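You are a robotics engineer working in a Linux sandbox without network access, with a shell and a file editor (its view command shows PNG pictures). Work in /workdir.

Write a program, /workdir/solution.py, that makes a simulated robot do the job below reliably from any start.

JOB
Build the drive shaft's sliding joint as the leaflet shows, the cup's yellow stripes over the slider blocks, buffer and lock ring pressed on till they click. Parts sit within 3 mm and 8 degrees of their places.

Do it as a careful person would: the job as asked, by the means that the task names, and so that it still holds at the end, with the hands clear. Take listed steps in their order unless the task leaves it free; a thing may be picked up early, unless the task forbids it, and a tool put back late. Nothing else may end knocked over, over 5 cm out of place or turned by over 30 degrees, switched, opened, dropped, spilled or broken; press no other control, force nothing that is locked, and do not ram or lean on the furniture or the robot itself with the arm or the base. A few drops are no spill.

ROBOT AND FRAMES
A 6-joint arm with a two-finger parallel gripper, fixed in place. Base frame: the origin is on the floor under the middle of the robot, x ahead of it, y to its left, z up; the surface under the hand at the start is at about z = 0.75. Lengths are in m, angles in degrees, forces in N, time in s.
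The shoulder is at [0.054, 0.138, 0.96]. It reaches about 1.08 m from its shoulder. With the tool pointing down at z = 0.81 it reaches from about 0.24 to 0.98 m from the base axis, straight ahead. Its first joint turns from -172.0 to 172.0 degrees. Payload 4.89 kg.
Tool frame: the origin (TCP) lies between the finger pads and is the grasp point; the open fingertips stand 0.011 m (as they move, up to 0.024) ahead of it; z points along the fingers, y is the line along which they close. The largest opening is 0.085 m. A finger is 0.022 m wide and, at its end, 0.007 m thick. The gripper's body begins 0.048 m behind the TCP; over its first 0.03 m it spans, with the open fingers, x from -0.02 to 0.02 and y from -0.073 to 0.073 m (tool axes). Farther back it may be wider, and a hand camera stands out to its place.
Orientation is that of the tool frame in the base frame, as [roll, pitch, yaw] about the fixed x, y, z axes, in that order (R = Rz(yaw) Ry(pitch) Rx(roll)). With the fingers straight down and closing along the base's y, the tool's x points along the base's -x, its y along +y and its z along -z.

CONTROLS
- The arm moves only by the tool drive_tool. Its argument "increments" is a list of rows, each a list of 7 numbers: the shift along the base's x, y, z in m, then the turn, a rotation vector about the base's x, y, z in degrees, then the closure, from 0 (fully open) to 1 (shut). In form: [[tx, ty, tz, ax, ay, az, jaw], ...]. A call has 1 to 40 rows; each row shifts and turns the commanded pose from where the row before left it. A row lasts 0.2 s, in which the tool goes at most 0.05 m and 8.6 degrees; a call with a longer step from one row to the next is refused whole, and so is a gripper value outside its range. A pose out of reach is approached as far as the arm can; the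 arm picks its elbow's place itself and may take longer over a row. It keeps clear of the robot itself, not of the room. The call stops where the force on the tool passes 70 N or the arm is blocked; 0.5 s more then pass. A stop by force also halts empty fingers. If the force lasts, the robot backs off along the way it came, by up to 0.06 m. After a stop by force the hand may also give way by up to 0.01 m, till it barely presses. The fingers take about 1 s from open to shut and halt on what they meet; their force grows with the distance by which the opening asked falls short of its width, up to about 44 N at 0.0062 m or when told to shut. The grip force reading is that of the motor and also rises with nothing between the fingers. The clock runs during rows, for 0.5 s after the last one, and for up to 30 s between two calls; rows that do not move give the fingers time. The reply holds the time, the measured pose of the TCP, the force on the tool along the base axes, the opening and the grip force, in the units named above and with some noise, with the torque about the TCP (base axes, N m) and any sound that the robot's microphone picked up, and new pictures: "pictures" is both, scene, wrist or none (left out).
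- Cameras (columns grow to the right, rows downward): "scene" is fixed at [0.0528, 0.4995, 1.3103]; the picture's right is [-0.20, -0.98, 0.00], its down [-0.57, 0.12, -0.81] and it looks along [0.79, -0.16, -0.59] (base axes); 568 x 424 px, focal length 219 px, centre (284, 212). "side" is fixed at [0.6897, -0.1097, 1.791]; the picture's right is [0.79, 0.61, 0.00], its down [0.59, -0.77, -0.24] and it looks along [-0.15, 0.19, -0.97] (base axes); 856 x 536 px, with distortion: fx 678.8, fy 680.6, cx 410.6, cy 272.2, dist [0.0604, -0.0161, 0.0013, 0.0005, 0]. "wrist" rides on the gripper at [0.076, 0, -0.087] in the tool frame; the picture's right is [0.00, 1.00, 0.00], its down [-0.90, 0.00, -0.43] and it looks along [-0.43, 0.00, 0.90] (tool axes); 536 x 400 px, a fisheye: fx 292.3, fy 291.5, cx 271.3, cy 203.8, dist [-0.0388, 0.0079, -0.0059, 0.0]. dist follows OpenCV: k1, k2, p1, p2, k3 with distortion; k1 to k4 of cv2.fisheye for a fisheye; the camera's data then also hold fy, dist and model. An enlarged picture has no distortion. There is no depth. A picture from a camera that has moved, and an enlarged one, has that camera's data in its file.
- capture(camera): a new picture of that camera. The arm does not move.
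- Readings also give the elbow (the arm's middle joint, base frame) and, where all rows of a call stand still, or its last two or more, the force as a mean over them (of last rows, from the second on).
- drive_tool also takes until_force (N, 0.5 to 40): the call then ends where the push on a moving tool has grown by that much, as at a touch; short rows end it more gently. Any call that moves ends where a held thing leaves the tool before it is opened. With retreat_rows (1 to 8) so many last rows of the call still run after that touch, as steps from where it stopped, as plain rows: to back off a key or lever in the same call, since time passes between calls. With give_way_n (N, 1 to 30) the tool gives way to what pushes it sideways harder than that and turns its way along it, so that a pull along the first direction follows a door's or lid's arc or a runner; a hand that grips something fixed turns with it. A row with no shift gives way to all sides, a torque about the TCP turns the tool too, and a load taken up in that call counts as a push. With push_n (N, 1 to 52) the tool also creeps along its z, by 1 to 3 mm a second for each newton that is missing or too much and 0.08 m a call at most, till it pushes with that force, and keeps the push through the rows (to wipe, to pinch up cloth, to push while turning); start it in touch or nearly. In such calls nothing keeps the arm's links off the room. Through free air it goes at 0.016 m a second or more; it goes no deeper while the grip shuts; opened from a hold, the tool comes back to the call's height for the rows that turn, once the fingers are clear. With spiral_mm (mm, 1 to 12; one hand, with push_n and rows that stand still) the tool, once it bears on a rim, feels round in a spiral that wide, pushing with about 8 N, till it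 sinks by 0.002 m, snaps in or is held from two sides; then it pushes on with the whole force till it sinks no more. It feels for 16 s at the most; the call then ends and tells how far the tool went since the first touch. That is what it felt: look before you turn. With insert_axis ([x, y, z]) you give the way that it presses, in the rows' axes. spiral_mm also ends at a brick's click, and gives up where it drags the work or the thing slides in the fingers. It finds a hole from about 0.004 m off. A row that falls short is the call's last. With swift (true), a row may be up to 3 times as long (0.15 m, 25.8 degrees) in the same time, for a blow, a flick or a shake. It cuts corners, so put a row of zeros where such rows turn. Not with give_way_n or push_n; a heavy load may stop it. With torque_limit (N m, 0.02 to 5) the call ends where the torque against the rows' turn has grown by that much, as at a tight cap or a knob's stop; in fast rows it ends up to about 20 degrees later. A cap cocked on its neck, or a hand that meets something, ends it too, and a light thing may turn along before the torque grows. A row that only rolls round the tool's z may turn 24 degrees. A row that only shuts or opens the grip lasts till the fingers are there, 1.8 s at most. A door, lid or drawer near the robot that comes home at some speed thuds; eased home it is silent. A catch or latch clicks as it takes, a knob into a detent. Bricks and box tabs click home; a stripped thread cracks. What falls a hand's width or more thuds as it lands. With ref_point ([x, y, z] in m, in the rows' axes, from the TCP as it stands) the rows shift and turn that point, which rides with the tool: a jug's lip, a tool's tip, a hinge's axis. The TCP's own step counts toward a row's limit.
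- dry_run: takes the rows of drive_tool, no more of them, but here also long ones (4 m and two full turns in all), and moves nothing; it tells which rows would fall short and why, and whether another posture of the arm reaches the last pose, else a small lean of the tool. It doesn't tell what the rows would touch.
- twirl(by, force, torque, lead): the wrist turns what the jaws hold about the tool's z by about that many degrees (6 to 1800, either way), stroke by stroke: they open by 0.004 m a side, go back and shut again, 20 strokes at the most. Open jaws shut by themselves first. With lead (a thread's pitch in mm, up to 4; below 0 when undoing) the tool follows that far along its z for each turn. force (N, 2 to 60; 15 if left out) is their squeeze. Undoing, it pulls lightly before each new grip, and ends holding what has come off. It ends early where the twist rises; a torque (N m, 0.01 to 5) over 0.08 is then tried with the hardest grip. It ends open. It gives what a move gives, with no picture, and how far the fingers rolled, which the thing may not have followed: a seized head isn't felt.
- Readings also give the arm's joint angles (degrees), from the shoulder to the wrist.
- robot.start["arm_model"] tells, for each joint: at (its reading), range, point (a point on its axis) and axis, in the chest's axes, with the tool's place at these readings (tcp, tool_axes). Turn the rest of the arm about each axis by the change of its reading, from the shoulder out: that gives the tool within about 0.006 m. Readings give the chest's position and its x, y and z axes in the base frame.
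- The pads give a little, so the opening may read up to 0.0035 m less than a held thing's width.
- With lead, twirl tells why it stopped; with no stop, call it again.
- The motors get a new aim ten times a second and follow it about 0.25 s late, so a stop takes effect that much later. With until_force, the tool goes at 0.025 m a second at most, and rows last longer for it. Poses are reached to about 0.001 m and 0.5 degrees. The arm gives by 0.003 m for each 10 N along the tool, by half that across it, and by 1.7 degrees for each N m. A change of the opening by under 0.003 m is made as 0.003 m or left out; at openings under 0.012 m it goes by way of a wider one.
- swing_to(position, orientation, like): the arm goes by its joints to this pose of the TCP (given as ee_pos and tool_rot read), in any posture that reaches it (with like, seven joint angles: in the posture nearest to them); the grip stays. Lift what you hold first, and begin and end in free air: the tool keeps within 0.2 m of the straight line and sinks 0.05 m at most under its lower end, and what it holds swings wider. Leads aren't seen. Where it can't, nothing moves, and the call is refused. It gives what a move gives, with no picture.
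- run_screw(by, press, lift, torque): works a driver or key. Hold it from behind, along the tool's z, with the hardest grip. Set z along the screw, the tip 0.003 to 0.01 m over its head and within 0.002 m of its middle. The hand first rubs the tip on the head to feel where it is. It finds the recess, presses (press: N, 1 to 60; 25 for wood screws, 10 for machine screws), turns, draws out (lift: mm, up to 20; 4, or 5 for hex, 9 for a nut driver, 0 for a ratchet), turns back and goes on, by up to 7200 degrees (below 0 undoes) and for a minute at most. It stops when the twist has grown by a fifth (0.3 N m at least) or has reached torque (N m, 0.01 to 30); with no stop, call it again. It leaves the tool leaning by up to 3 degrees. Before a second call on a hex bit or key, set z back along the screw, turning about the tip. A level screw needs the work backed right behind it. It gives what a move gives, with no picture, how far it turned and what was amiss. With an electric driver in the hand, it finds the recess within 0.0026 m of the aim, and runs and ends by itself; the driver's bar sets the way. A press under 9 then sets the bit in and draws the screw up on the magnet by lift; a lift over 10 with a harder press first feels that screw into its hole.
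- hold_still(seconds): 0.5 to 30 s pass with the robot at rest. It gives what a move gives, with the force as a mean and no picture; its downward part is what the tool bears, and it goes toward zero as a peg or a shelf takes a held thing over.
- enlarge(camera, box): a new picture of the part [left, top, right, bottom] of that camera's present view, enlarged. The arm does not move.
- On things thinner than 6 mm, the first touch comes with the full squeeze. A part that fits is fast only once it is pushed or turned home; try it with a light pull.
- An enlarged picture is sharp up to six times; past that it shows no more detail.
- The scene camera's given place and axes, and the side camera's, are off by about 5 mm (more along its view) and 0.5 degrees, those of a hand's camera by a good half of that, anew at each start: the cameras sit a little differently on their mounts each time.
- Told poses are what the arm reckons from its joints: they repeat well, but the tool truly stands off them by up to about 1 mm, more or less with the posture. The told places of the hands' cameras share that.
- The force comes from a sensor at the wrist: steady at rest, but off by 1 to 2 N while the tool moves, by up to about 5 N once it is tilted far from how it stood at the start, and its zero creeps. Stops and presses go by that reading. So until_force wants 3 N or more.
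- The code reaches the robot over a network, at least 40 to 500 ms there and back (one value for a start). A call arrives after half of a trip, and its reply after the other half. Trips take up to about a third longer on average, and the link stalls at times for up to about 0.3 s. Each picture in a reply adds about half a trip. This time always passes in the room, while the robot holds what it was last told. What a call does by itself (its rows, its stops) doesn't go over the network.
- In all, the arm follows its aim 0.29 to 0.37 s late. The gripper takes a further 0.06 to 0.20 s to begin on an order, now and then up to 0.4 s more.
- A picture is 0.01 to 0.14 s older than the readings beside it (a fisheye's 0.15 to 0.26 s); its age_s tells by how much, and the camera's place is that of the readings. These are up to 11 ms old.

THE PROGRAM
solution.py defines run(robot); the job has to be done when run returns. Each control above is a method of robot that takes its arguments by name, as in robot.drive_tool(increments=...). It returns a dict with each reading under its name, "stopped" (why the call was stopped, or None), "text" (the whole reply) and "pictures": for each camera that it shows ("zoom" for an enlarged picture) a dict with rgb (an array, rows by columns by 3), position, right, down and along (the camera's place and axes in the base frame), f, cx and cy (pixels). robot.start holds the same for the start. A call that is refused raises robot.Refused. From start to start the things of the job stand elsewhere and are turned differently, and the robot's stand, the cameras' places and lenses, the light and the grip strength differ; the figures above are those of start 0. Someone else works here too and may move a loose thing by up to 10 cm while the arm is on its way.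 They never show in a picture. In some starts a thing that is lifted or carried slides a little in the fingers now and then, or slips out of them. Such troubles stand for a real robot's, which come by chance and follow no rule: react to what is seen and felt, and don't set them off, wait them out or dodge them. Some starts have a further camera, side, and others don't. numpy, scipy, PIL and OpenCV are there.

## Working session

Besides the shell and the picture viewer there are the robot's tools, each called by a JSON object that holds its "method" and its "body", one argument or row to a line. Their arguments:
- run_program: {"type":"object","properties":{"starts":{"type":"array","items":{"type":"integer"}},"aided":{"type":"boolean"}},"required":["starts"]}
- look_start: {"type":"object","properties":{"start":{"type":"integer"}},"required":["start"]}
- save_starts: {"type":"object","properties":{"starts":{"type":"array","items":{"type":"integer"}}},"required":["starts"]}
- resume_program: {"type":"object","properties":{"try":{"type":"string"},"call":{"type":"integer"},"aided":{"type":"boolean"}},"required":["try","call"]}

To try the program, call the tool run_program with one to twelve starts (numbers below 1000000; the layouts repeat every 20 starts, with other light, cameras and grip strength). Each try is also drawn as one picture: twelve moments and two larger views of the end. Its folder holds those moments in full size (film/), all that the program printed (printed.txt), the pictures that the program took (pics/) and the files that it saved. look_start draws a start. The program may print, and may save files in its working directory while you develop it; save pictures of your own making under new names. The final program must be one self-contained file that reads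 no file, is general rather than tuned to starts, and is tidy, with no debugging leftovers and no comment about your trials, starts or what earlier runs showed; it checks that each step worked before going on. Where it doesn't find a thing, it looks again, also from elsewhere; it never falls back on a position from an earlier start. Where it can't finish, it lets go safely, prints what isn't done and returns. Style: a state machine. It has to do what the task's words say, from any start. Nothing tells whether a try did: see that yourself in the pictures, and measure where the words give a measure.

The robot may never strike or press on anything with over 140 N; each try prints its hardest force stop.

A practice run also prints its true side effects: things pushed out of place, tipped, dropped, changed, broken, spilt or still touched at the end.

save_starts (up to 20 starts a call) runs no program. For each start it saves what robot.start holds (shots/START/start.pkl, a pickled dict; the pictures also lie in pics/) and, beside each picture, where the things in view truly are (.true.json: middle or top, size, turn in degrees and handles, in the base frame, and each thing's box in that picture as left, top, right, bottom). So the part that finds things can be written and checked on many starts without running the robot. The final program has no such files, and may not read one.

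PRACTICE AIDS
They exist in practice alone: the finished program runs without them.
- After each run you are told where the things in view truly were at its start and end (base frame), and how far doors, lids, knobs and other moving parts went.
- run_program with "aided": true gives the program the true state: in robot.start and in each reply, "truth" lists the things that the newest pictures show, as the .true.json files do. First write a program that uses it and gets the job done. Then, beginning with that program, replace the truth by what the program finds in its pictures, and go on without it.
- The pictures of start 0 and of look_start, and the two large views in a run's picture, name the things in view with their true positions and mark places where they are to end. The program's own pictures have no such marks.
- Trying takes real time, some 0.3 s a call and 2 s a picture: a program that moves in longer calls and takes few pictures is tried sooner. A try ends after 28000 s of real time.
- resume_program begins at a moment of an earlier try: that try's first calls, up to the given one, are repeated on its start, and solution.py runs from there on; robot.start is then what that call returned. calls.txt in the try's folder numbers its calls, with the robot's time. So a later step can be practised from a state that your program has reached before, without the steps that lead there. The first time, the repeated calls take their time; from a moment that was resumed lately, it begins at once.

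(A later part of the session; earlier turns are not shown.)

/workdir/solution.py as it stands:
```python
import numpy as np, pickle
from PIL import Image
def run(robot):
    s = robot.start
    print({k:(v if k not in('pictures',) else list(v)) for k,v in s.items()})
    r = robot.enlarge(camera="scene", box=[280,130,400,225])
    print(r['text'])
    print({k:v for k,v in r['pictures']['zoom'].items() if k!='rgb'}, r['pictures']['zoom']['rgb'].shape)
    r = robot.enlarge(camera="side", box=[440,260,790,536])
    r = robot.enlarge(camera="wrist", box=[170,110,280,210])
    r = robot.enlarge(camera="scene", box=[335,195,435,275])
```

View /tmp/m0.png

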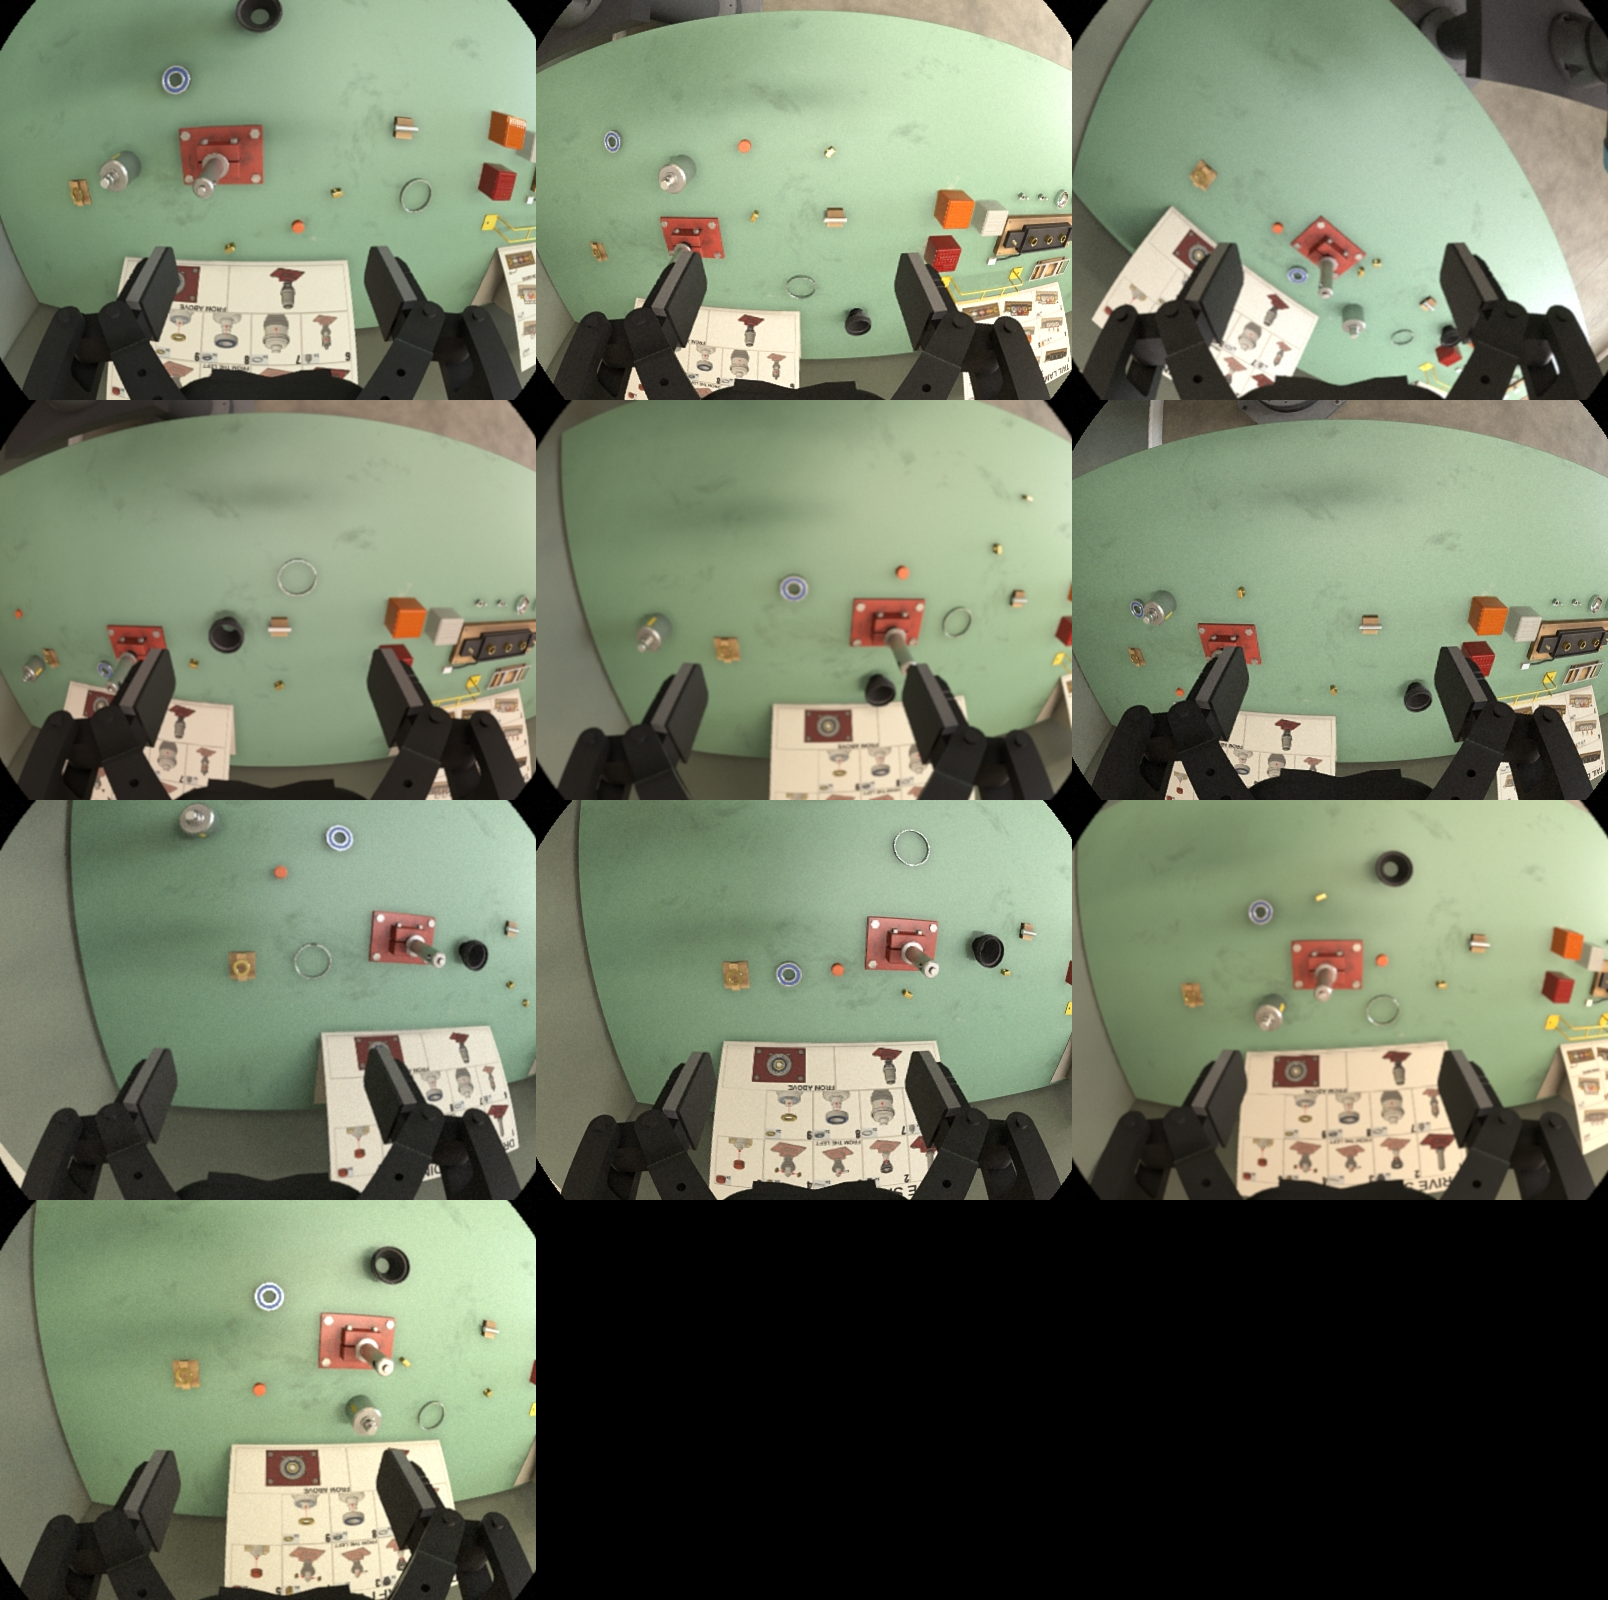

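```bash
mkdir -p /workdir/dev; cd /workdir; cat > dev/xlib.py <<'EOF'
import numpy as np, pickle, cv2, math
from PIL import Image
from scipy.spatial.transform import Rotation as Rot
CAM_P=np.array([0.076,0,-0.087]); CAM_R=np.array([[0,1,0],[-0.9023,0,-0.4311],[-0.4311,0,0.9023]]).T
def Rof(r): return Rot.from_euler('xyz',r['tool_rot'],degrees=True).as_matrix()
def down(yaw, pitch=0):
    R0=np.diag([-1.,1,-1])
    return Rot.from_euler('z',yaw,degrees=True).as_matrix()@Rot.from_euler('y',-pitch,degrees=True).as_matrix()@R0
def proj(pic,P):
    d=np.atleast_2d(P)-pic['position']
    x=d@pic['right'];y=d@pic['down'];z=d@pic['along']
    fy=pic.get('fy',pic['f'])
    if pic.get('model')=='fisheye':
        r=np.hypot(x,y)+1e-12; th=np.arctan2(r,z); k=pic['dist']
        td=th*(1+k[0]*th**2+k[1]*th**4+k[2]*th**6+k[3]*th**8)
        return np.stack([pic['cx']+pic['f']*td*x/r,pic['cy']+fy*td*y/r],-1)
    return np.stack([pic['cx']+pic['f']*x/z,pic['cy']+fy*y/z],-1)
class Arm:
    def __init__(s,robot):
        s.r=robot; s.last=robot.start; s.p=np.array(s.last['ee_pos']); s.R=Rof(s.last)
        s.jaw=0.0; s.n=0; s.log=[]
    def upd(s,r):
        s.last=r; s.p=np.array(r['ee_pos']); s.R=Rof(r); return r
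    def go(s,p=None,R=None,jaw=None,step=0.045,astep=8,settle=0,**kw):
        p=s.p if p is None else np.array(p,float); R=s.R if R is None else R
        if jaw is not None: s.jaw=jaw
        d=p-s.p; rv=Rot.from_matrix(R@s.R.T).as_rotvec(degrees=True)
        n=max(1,int(math.ceil(np.linalg.norm(d)/step)),int(math.ceil(np.linalg.norm(rv)/astep)))
        rows=[[*map(float,d/n),*map(float,rv/n),s.jaw]]*n+[[0,0,0,0,0,0,s.jaw]]*settle
        while rows:
            r=s.upd(s.r.drive_tool(increments=rows[:40],**kw)); rows=rows[40:]
            if r['stopped']: print('stopped',r['stopped']); break
        return r
    def say(s,tag=''):
        r=s.last
        print(tag,'t',r['time_s'],'p',r['ee_pos'],'r',r['tool_rot'],'F',r['ft_force'],'T',r['torque'],'w',r['gripper_width'],'g',r['gripper_force'],'st',r['stopped'],{k:v for k,v in r.items() if k not in('time_s','ee_pos','tool_rot','ft_force','torque','gripper_width','gripper_force','stopped','text','pictures','truth','joint angles','elbow','chest position','chest axes','arm_model')})
    def view(s,target,yaw,pitch,dist,up=0):
        R=down(yaw,pitch); C=R@CAM_R
        a=math.radians(up); dirn=C[:,2]*math.cos(a)-C[:,1]*math.sin(a)
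        return np.array(target)-dirn*dist-R@CAM_P,R
    def cap(s,cam='wrist',name=None):
        r=s.r.capture(camera=cam); pic=r['pictures'][cam]
        if name: s.save(name,pic,r)
        return pic
    def save(s,name,pic,r):
        Image.fromarray(pic['rgb']).save(name+'.png'); pickle.dump(dict(pic=pic,ee=s.last['ee_pos'],rot=s.last['tool_rot'],truth=r.get('truth')),open(name+'.pkl','wb'))
    def zoom(s,P,size,name=None,pic=None,cam='wrist'):
        pic=pic or s.cap(cam)
        u,v=proj(pic,P)[0]; h=size/2/np.linalg.norm(np.array(P)-pic['position'])*pic['f']
        H,W=pic['rgb'].shape[:2]
        box=[max(0,int(u-h)),max(0,int(v-h)),min(W,int(u+h)),min(H,int(v+h))]
        r=s.r.enlarge(camera=cam,box=box); z=r['pictures']['zoom']
        if name: s.save(name,z,r)
        return z
EOF
cat > dev/e1.py <<'EOF'
def run(robot):
    a=Arm(robot)
    for j,y in enumerate([0.2,0.08,-0.04]):
        p,R=a.view([0.85,y,0.94],0,40,0.33,up=0)
        a.go(p,R,settle=2); a.say()
        pic=a.cap(name=f'L{j}')
        print({k:v for k,v in pic.items() if k!='rgb'})
        for i,(x,z) in enumerate([(0.86,0.945),(0.83,0.875),(0.79,0.80)]):
            a.zoom([x,y,z],0.17,f'L{j}_{i}',pic)
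EOF
cat dev/xlib.py dev/e1.py > solution.py
```

```text
(no output)
```

{"method": "run_program", "body": {
  "starts": [0],
  "aided": true
}}

```text
start 0: the program ran to its end; ended at 12 s after 15 calls; force stops 0; side effects: none; picture: runs/003_start0/film.png
truly, at the start (base frame, m): rubber boot middle [0.375, 0.139, 0.775], turned 18.0 degrees; cross pin middle [0.529, 0.357, 0.765], turned -89.0 degrees; slider block middle [0.638, 0.255, 0.758], turned 17.0 degrees; slider block middle [0.74, 0.083, 0.758], turned -155.0 degrees; striped drive cup middle [0.591, -0.082, 0.79], turned 2.0 degrees; boot band middle [0.645, 0.4, 0.754], turned -159.0 degrees; stub bearing middle [0.461, 0.02, 0.756], turned 88.0 degrees; end buffer middle [0.7, 0.197, 0.756], turned -51.0 degrees; lock ring middle [0.635, -0.2, 0.764], turned -90.0 degrees; drive shaft leaflet middle [0.869, 0.08, 0.883], turned -90.0 degrees
truly, at the end (base frame, m): rubber boot middle [0.375, 0.139, 0.775], turned 18.0 degrees; cross pin middle [0.529, 0.357, 0.765], turned -89.0 degrees; slider block middle [0.638, 0.255, 0.758], turned 17.0 degrees; slider block middle [0.74, 0.083, 0.758], turned -155.0 degrees; striped drive cup middle [0.591, -0.082, 0.79], turned 2.0 degrees; boot band middle [0.645, 0.4, 0.754], turned -159.0 degrees; stub bearing middle [0.461, 0.02, 0.756], turned 88.0 degrees; end buffer middle [0.7, 0.197, 0.756], turned -51.0 degrees; lock ring middle [0.635, -0.2, 0.764], turned -90.0 degrees; drive shaft leaflet middle [0.869, 0.08, 0.883], turned -90.0 degrees
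 t 2.1 p [0.6637, 0.1999, 1.0587] r [179.8, 40.0, 179.8] F [-0.2, 0.3, 0.2] T [0.0, 0.01, 0.03] w 0.0853 g 0.1 st None {'mean force': [0.24, 0.15, 0.68], "joints allow a turn about the tool's z of": [160.0, -180.0]}
{'position': array([0.5488, 0.2012, 1.0754]), 'right': array([9.0e-04, 1.0e+00, 2.4e-03]), 'down': array([ 0.4136, -0.0025,  0.9104]), 'along': array([ 9.104e-01,  2.000e-04, -4.136e-01]), 'f': 292.3, 'cx': 271.3, 'cy': 203.8, 'fy': 291.5, 'dist': array([-0.0388,  0.0079, -0.0059,  0.    ]), 'model': 'fisheye', 'age_s': 0.258}
 t 6.1 p [0.6641, 0.0801, 1.0596] r [-179.7, 40.0, -179.8] F [-0.4, 0.1, 0.4] T [0.01, -0.02, 0.04] w 0.0853 g 0.2 st None {'mean force': [-0.22, -0.36, 0.43], "joints allow a turn about the tool's z of": [180.0, -170.0]}
{'position': array([0.5493, 0.0808, 1.0763]), 'right': array([-5.0e-04,  1.0e+00, -4.7e-03]), 'down': array([0.4144, 0.0046, 0.9101]), 'along': array([ 0.9101, -0.0015, -0.4144]), 'f': 292.3, 'cx': 271.3, 'cy': 203.8, 'fy': 291.5, 'dist': array([-0.0388,  0.0079, -0.0059,  0.    ]), 'model': 'fisheye', 'age_s': 0.236}
 t 9.9 p [0.6638, -0.04, 1.0585] r [179.7, 40.1, 179.8] F [-0.1, 0.4, 0.3] T [0.0, 0.03, 0.0] w 0.0853 g 0.0 st None {'mean force': [-0.19, -0.43, 0.5], "joints allow a turn about the tool's z of": [190.0, -150.0]}
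{'position': array([ 0.5489, -0.0394,  1.075 ]), 'right': array([-0.0011,  1.    ,  0.0046]), 'down': array([ 0.4123, -0.0037,  0.9111]), 'along': array([ 0.9111,  0.0029, -0.4123]), 'f': 292.3, 'cx': 271.3, 'cy': 203.8, 'fy': 291.5, 'dist': array([-0.0388,  0.0079, -0.0059,  0.    ]), 'model': 'fisheye', 'age_s': 0.247}
```

```bash
cd /workdir; ls runs/003_start0; cat > dev/mont.py <<'EOF'
import sys
from PIL import Image, ImageDraw
# mont.py out cols [rot] [w=NNN] files...
out=sys.argv[1]; cols=int(sys.argv[2]); fs=sys.argv[3:]
rot=False; w=None
while fs[0]=='rot' or fs[0].startswith('w='):
    if fs[0]=='rot': rot=True
    else: w=int(fs[0][2:])
    fs=fs[1:]
ims=[Image.open(f).convert('RGB') for f in fs]
if rot: ims=[i.rotate(180) for i in ims]
if w: ims=[i.resize((w,int(i.size[1]*w/i.size[0])),Image.LANCZOS) for i in ims]
W=max(i.size[0] for i in ims);H=max(i.size[1] for i in ims)
m=Image.new('RGB',(W*cols,H*((len(ims)+cols-1)//cols)))
d=ImageDraw.Draw(m)
for j,i in enumerate(ims):
    m.paste(i,((j%cols)*W,(j//cols)*H)); d.text(((j%cols)*W+3,(j//cols)*H+2),'/'.join(fs[j].split('/')[-2:])[-40:],fill=(255,0,255))
m.save(out)
EOF
cd runs/003_start0; python3 ../../dev/mont.py /tmp/a.png 3 rot L0_0.png L1_0.png L2_0.png L0_1.png L1_1.png L2_1.png L0_2.png L1_2.png L2_2.png
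```

```text
L0.pkl
L0.png
L0_0.pkl
L0_0.png
L0_1.pkl
L0_1.png
L0_2.pkl
L0_2.png
L1.pkl
L1.png
L1_0.pkl
L1_0.png
L1_1.pkl
L1_1.png
L1_2.pkl
L1_2.png
L2.pkl
L2.png
L2_0.pkl
L2_0.png
L2_1.pkl
L2_1.png
L2_2.pkl
L2_2.png
calls.txt
film
film.png
pics
printed.txt
solution.py
```

View /tmp/a.png

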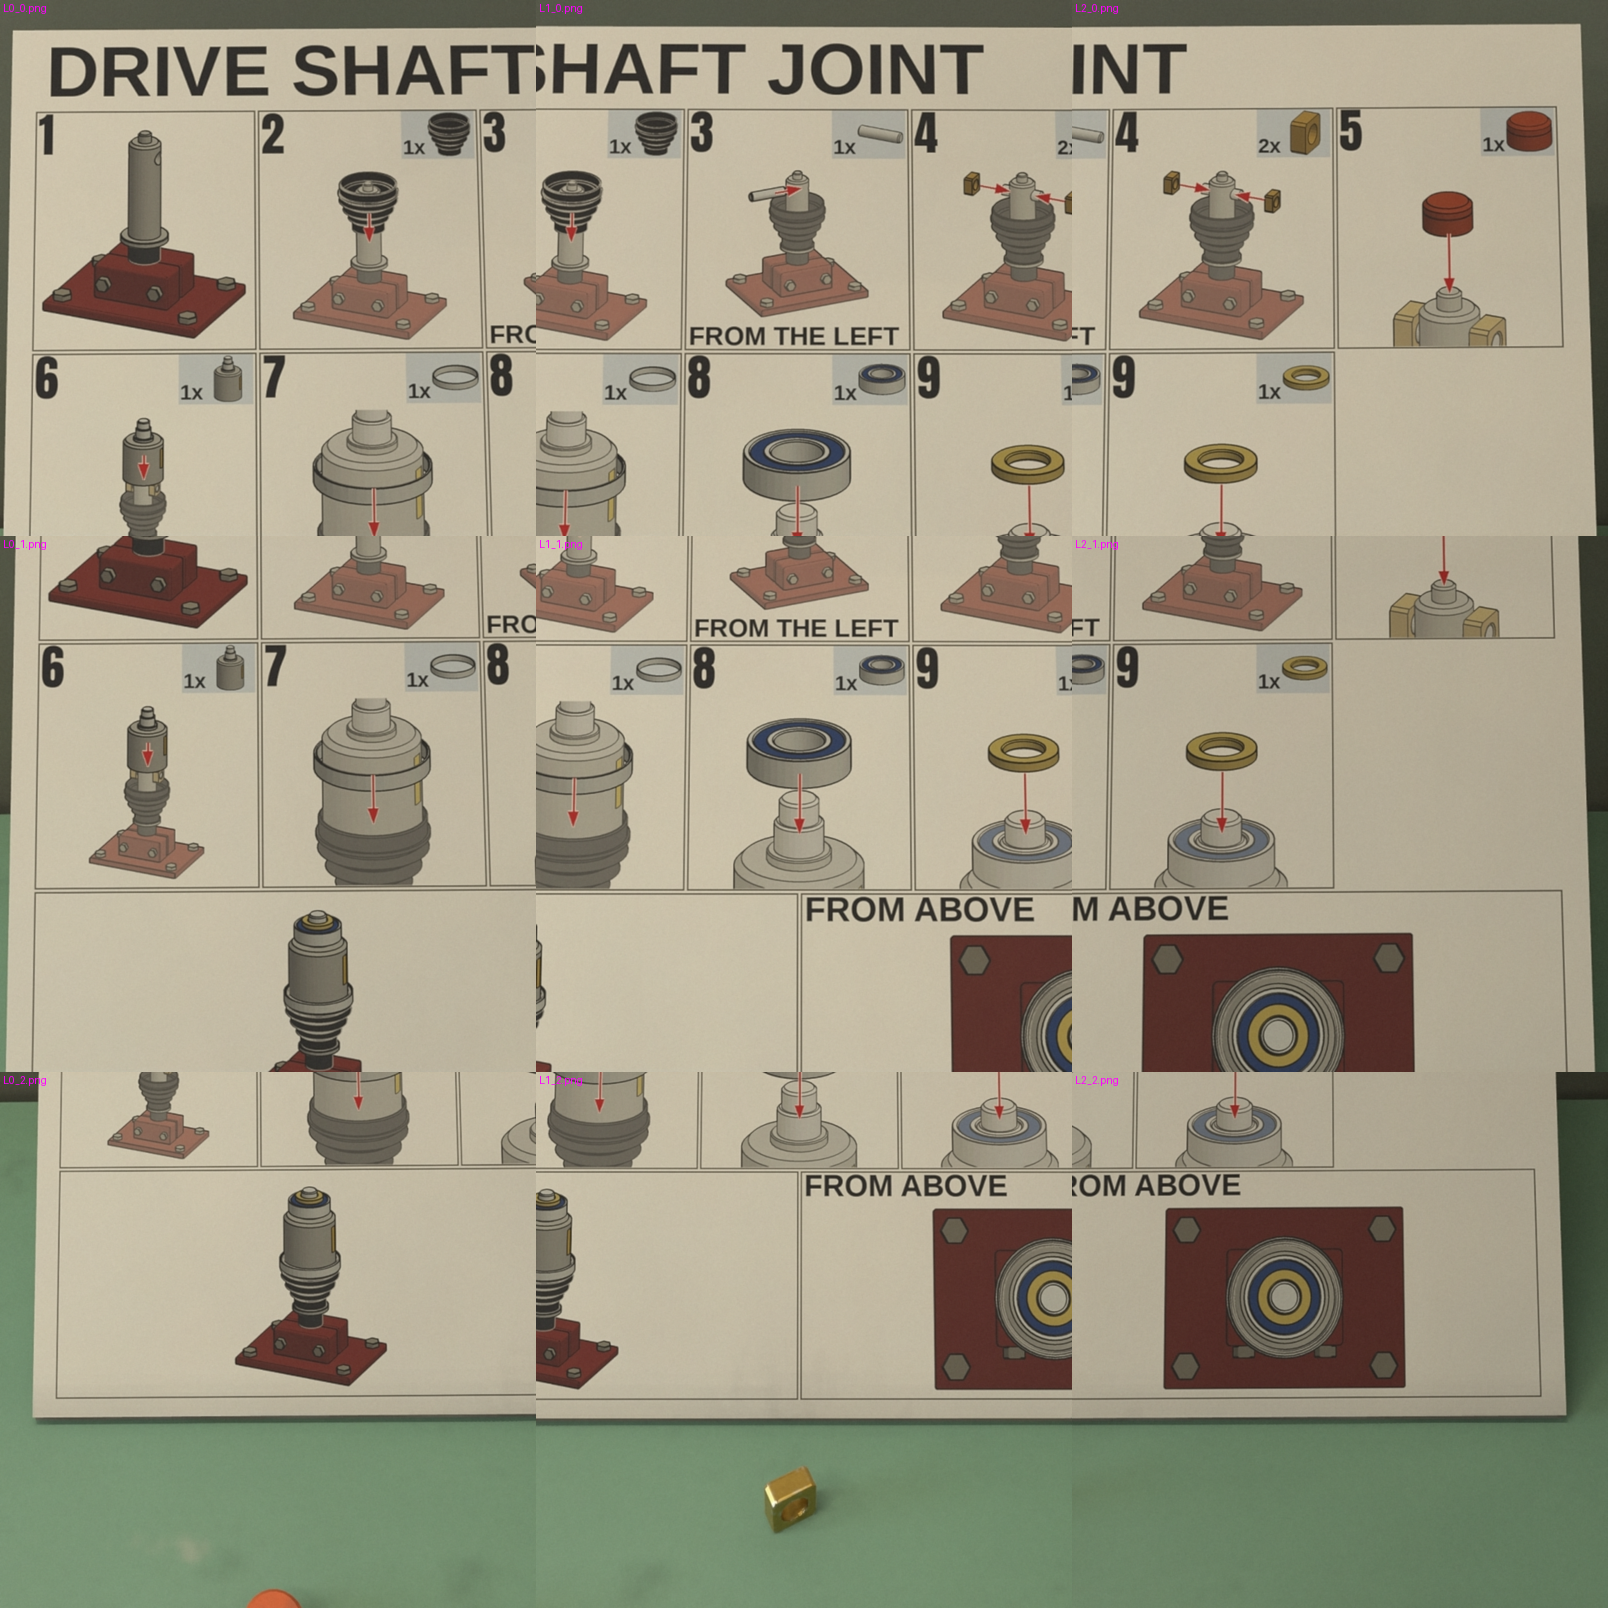

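```bash
cd /workdir; cat > dev/e2.py <<'EOF'
def run(robot):
    a=Arm(robot)
    T={}
    for t in robot.start['truth']: T.setdefault(t['name'],[]).append(t)
    def shot(name,P,yaw,pitch,dist,size,up=8,lift=True):
        p,R=a.view(P,yaw,pitch,dist,up=up)
        if lift:
            a.go([a.p[0],a.p[1],max(a.p[2],0.99)]); a.go([p[0],p[1],max(p[2],0.99)],R)
        a.go(p,R,settle=5); a.say(name)
        pic=a.cap(name=name+'_w'); a.zoom(P,size,name,pic)
    # leaflet panels
    p,R=a.view([0.85,0.12,0.92],0,40,0.24,up=0); a.go(p,R,settle=4); pic=a.cap()
    a.zoom([0.855,0.08,0.945],0.08,'p3',pic); a.zoom([0.855,0.16,0.945],0.08,'p2',pic); a.zoom([0.83,0.16,0.875],0.08,'p7',pic)
    a.zoom([0.795,0.18,0.80],0.09,'pf',pic);a.zoom([0.855,0.0,0.945],0.08,'p4',pic); a.zoom([0.83,0.24,0.875],0.08,'p6',pic)
    S=np.array([0.578,0.082,0.86])
    shot('shaft_top',S+[0,0,0.02],0,-20,0.22,0.1)
    shot('shaft_f',S+[0,0,-0.02],0,40,0.24,0.16,up=12)
    shot('shaft_l',S+[0,0,-0.02],-90,40,0.24,0.16,up=12)
    a.zoom(S+[0,0,0.02],0.07,'shaft_l2')
    for nm,key,sz in [('boot','rubber boot',.09),('pin','cross pin',.07),('blk','slider block',.05),('band','boot band',.09),('buf','end buffer',.05),('cup','striped drive cup',.11),('brg','stub bearing',.07),('ring','lock ring',.07)]:
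        P=np.array(T[key][0]['centre'])
        shot(nm+'_top',P,0,-15,0.21 if nm in('cup','boot') else 0.17,sz)
        shot(nm+'_s',P,0,20,0.22 if nm in('cup','boot') else 0.17,sz,up=10,lift=False)
    a.go([a.p[0],a.p[1],1.05],down(0))
EOF
cat dev/xlib.py dev/e2.py > solution.py
```

```text
(no output)
```

{"method": "run_program", "body": {
  "starts": [0],
  "aided": true
}}

```text
start 0: the program ran to its end; ended at 116 s after 90 calls; force stops 0; side effects: none; picture: runs/004_start0/film.png
truly, at the start (base frame, m): rubber boot middle [0.375, 0.139, 0.775], turned 18.0 degrees; cross pin middle [0.529, 0.357, 0.765], turned -89.0 degrees; slider block middle [0.638, 0.255, 0.758], turned 17.0 degrees; slider block middle [0.74, 0.083, 0.758], turned -155.0 degrees; striped drive cup middle [0.591, -0.082, 0.79], turned 2.0 degrees; boot band middle [0.645, 0.4, 0.754], turned -159.0 degrees; stub bearing middle [0.461, 0.02, 0.756], turned 88.0 degrees; end buffer middle [0.7, 0.197, 0.756], turned -51.0 degrees; lock ring middle [0.635, -0.2, 0.764], turned -90.0 degrees; drive shaft leaflet middle [0.869, 0.08, 0.883], turned -90.0 degrees
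truly, at the end (base frame, m): rubber boot middle [0.375, 0.139, 0.775], turned 18.0 degrees; cross pin middle [0.529, 0.357, 0.765], turned -89.0 degrees; slider block middle [0.638, 0.255, 0.758], turned 17.0 degrees; slider block middle [0.74, 0.083, 0.758], turned -155.0 degrees; striped drive cup middle [0.591, -0.082, 0.79], turned 2.0 degrees; boot band middle [0.645, 0.4, 0.754], turned -159.0 degrees; stub bearing middle [0.461, 0.02, 0.756], turned 88.0 degrees; end buffer middle [0.7, 0.197, 0.756], turned -51.0 degrees; lock ring middle [0.635, -0.2, 0.764], turned -90.0 degrees; drive shaft leaflet middle [0.869, 0.08, 0.883], turned -90.0 degrees
, 0.8405] r [179.6, 20.0, 179.9] F [-0.5, -0.5, 0.5] T [0.12, -0.03, 0.03] w 0.0853 g 0.1 st None {'mean force': [-0.49, -0.43, 0.8], "joints allow a turn about the tool's z of": [160.0, -180.0]}
band_top t 65.5 p [0.6882, 0.3996, 0.8206] r [-179.9, -15.0, -180.0] F [-0.8, -0.7, 0.0] T [0.09, -0.09, -0.04] w 0.0853 g 0.0 st None {'mean force': [-0.48, -0.76, -0.24], "joints allow a turn about the tool's z of": [150.0, -190.0]}
band_s t 69.2 p [0.6475, 0.4, 0.8363] r [179.8, 19.7, -180.0] F [0.1, -0.7, -0.1] T [0.13, 0.03, 0.05] w 0.0853 g 0.1 st None {'mean force': [-0.01, -0.77, 0.18], "joints allow a turn about the tool's z of": [150.0, -200.0]}
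buf_top t 76.4 p [0.7431, 0.1983, 0.8224] r [-179.9, -14.9, 180.0] F [-0.2, -1.5, -0.7] T [0.21, 0.01, -0.06] w 0.0853 g 0.0 st None {'mean force': [0.03, -1.18, -0.68], "joints allow a turn about the tool's z of": [170.0, -180.0]}
buf_s t 80.2 p [0.7027, 0.1966, 0.8391] r [179.9, 19.9, -179.9] F [-1.3, 0.1, 0.5] T [0.03, -0.13, 0.0] w 0.0853 g 0.2 st None {'mean force': [-1.1, 0.0, 0.72], "joints allow a turn about the tool's z of": [170.0, -180.0]}
cup_top t 87.3 p [0.6327, -0.0818, 0.8957] r [-179.9, -15.0, -179.9] F [-0.3, -1.2, -0.4] T [0.16, 0.02, -0.05] w 0.0853 g 0.1 st None {'mean force': [-0.28, -1.29, -0.59], "joints allow a turn about the tool's z of": [190.0, -150.0]}
cup_s t 91.1 p [0.5641, -0.0815, 0.9138] r [179.7, 19.7, 179.8] F [-0.3, -0.1, 0.9] T [0.06, 0.03, 0.01] w 0.0853 g 0.1 st None {'mean force': [-0.49, -0.14, 0.76], "joints allow a turn about the tool's z of": [200.0, -140.0]}
brg_top t 97.8 p [0.5044, 0.0202, 0.8219] r [179.8, -15.2, 179.9] F [-0.3, -0.9, 0.5] T [0.13, -0.02, -0.04] w 0.0853 g 0.0 st None {'mean force': [-0.09, -0.89, -0.03], "joints allow a turn about the tool's z of": [180.0, -160.0]}
brg_s t 101.5 p [0.4634, 0.0191, 0.8388] r [180.0, 20.1, -180.0] F [-0.4, -0.7, 0.3] T [0.14, -0.02, 0.05] w 0.0853 g 0.0 st None {'mean force': [-0.34, -0.58, 0.6], "joints allow a turn about the tool's z of": [190.0, -150.0]}
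ring_top t 108.9 p [0.6784, -0.1999, 0.8303] r [-179.7, -14.9, -180.0] F [-0.4, -0.8, 0.4] T [0.12, -0.05, -0.02] w 0.0853 g 0.1 st None {'mean force': [-0.36, -0.92, -0.02], "joints allow a turn about the tool's z of": [200.0, -140.0]}
ring_s t 112.7 p [0.6378, -0.1999, 0.8466] r [-179.9, 20.2, -179.9] F [-0.5, -0.4, 0.8] T [0.09, 0.0, 0.06] w 0.0853 g 0.0 st None {'mean force': [-0.71, -0.16, 1.01], "joints allow a turn about the tool's z of": [210.0, -140.0]}
```

```bash
cd /workdir/runs/004_start0; python3 ../../dev/mont.py /tmp/a.png 3 rot p2.png p3.png p4.png p6.png p7.png pf.png; python3 ../../dev/mont.py /tmp/b.png 2 rot shaft_top.png shaft_f.png shaft_l.png shaft_l2.png;  python3 ../../dev/mont.py /tmp/c.png 4 rot w=450 boot_top.png boot_s.png pin_top.png pin_s.png blk_top.png blk_s.png band_top.png band_s.png buf_top.png buf_s.png cup_top.png cup_s.png brg_top.png brg_s.png ring_top.png ring_s.png
```

```text
(no output)
```

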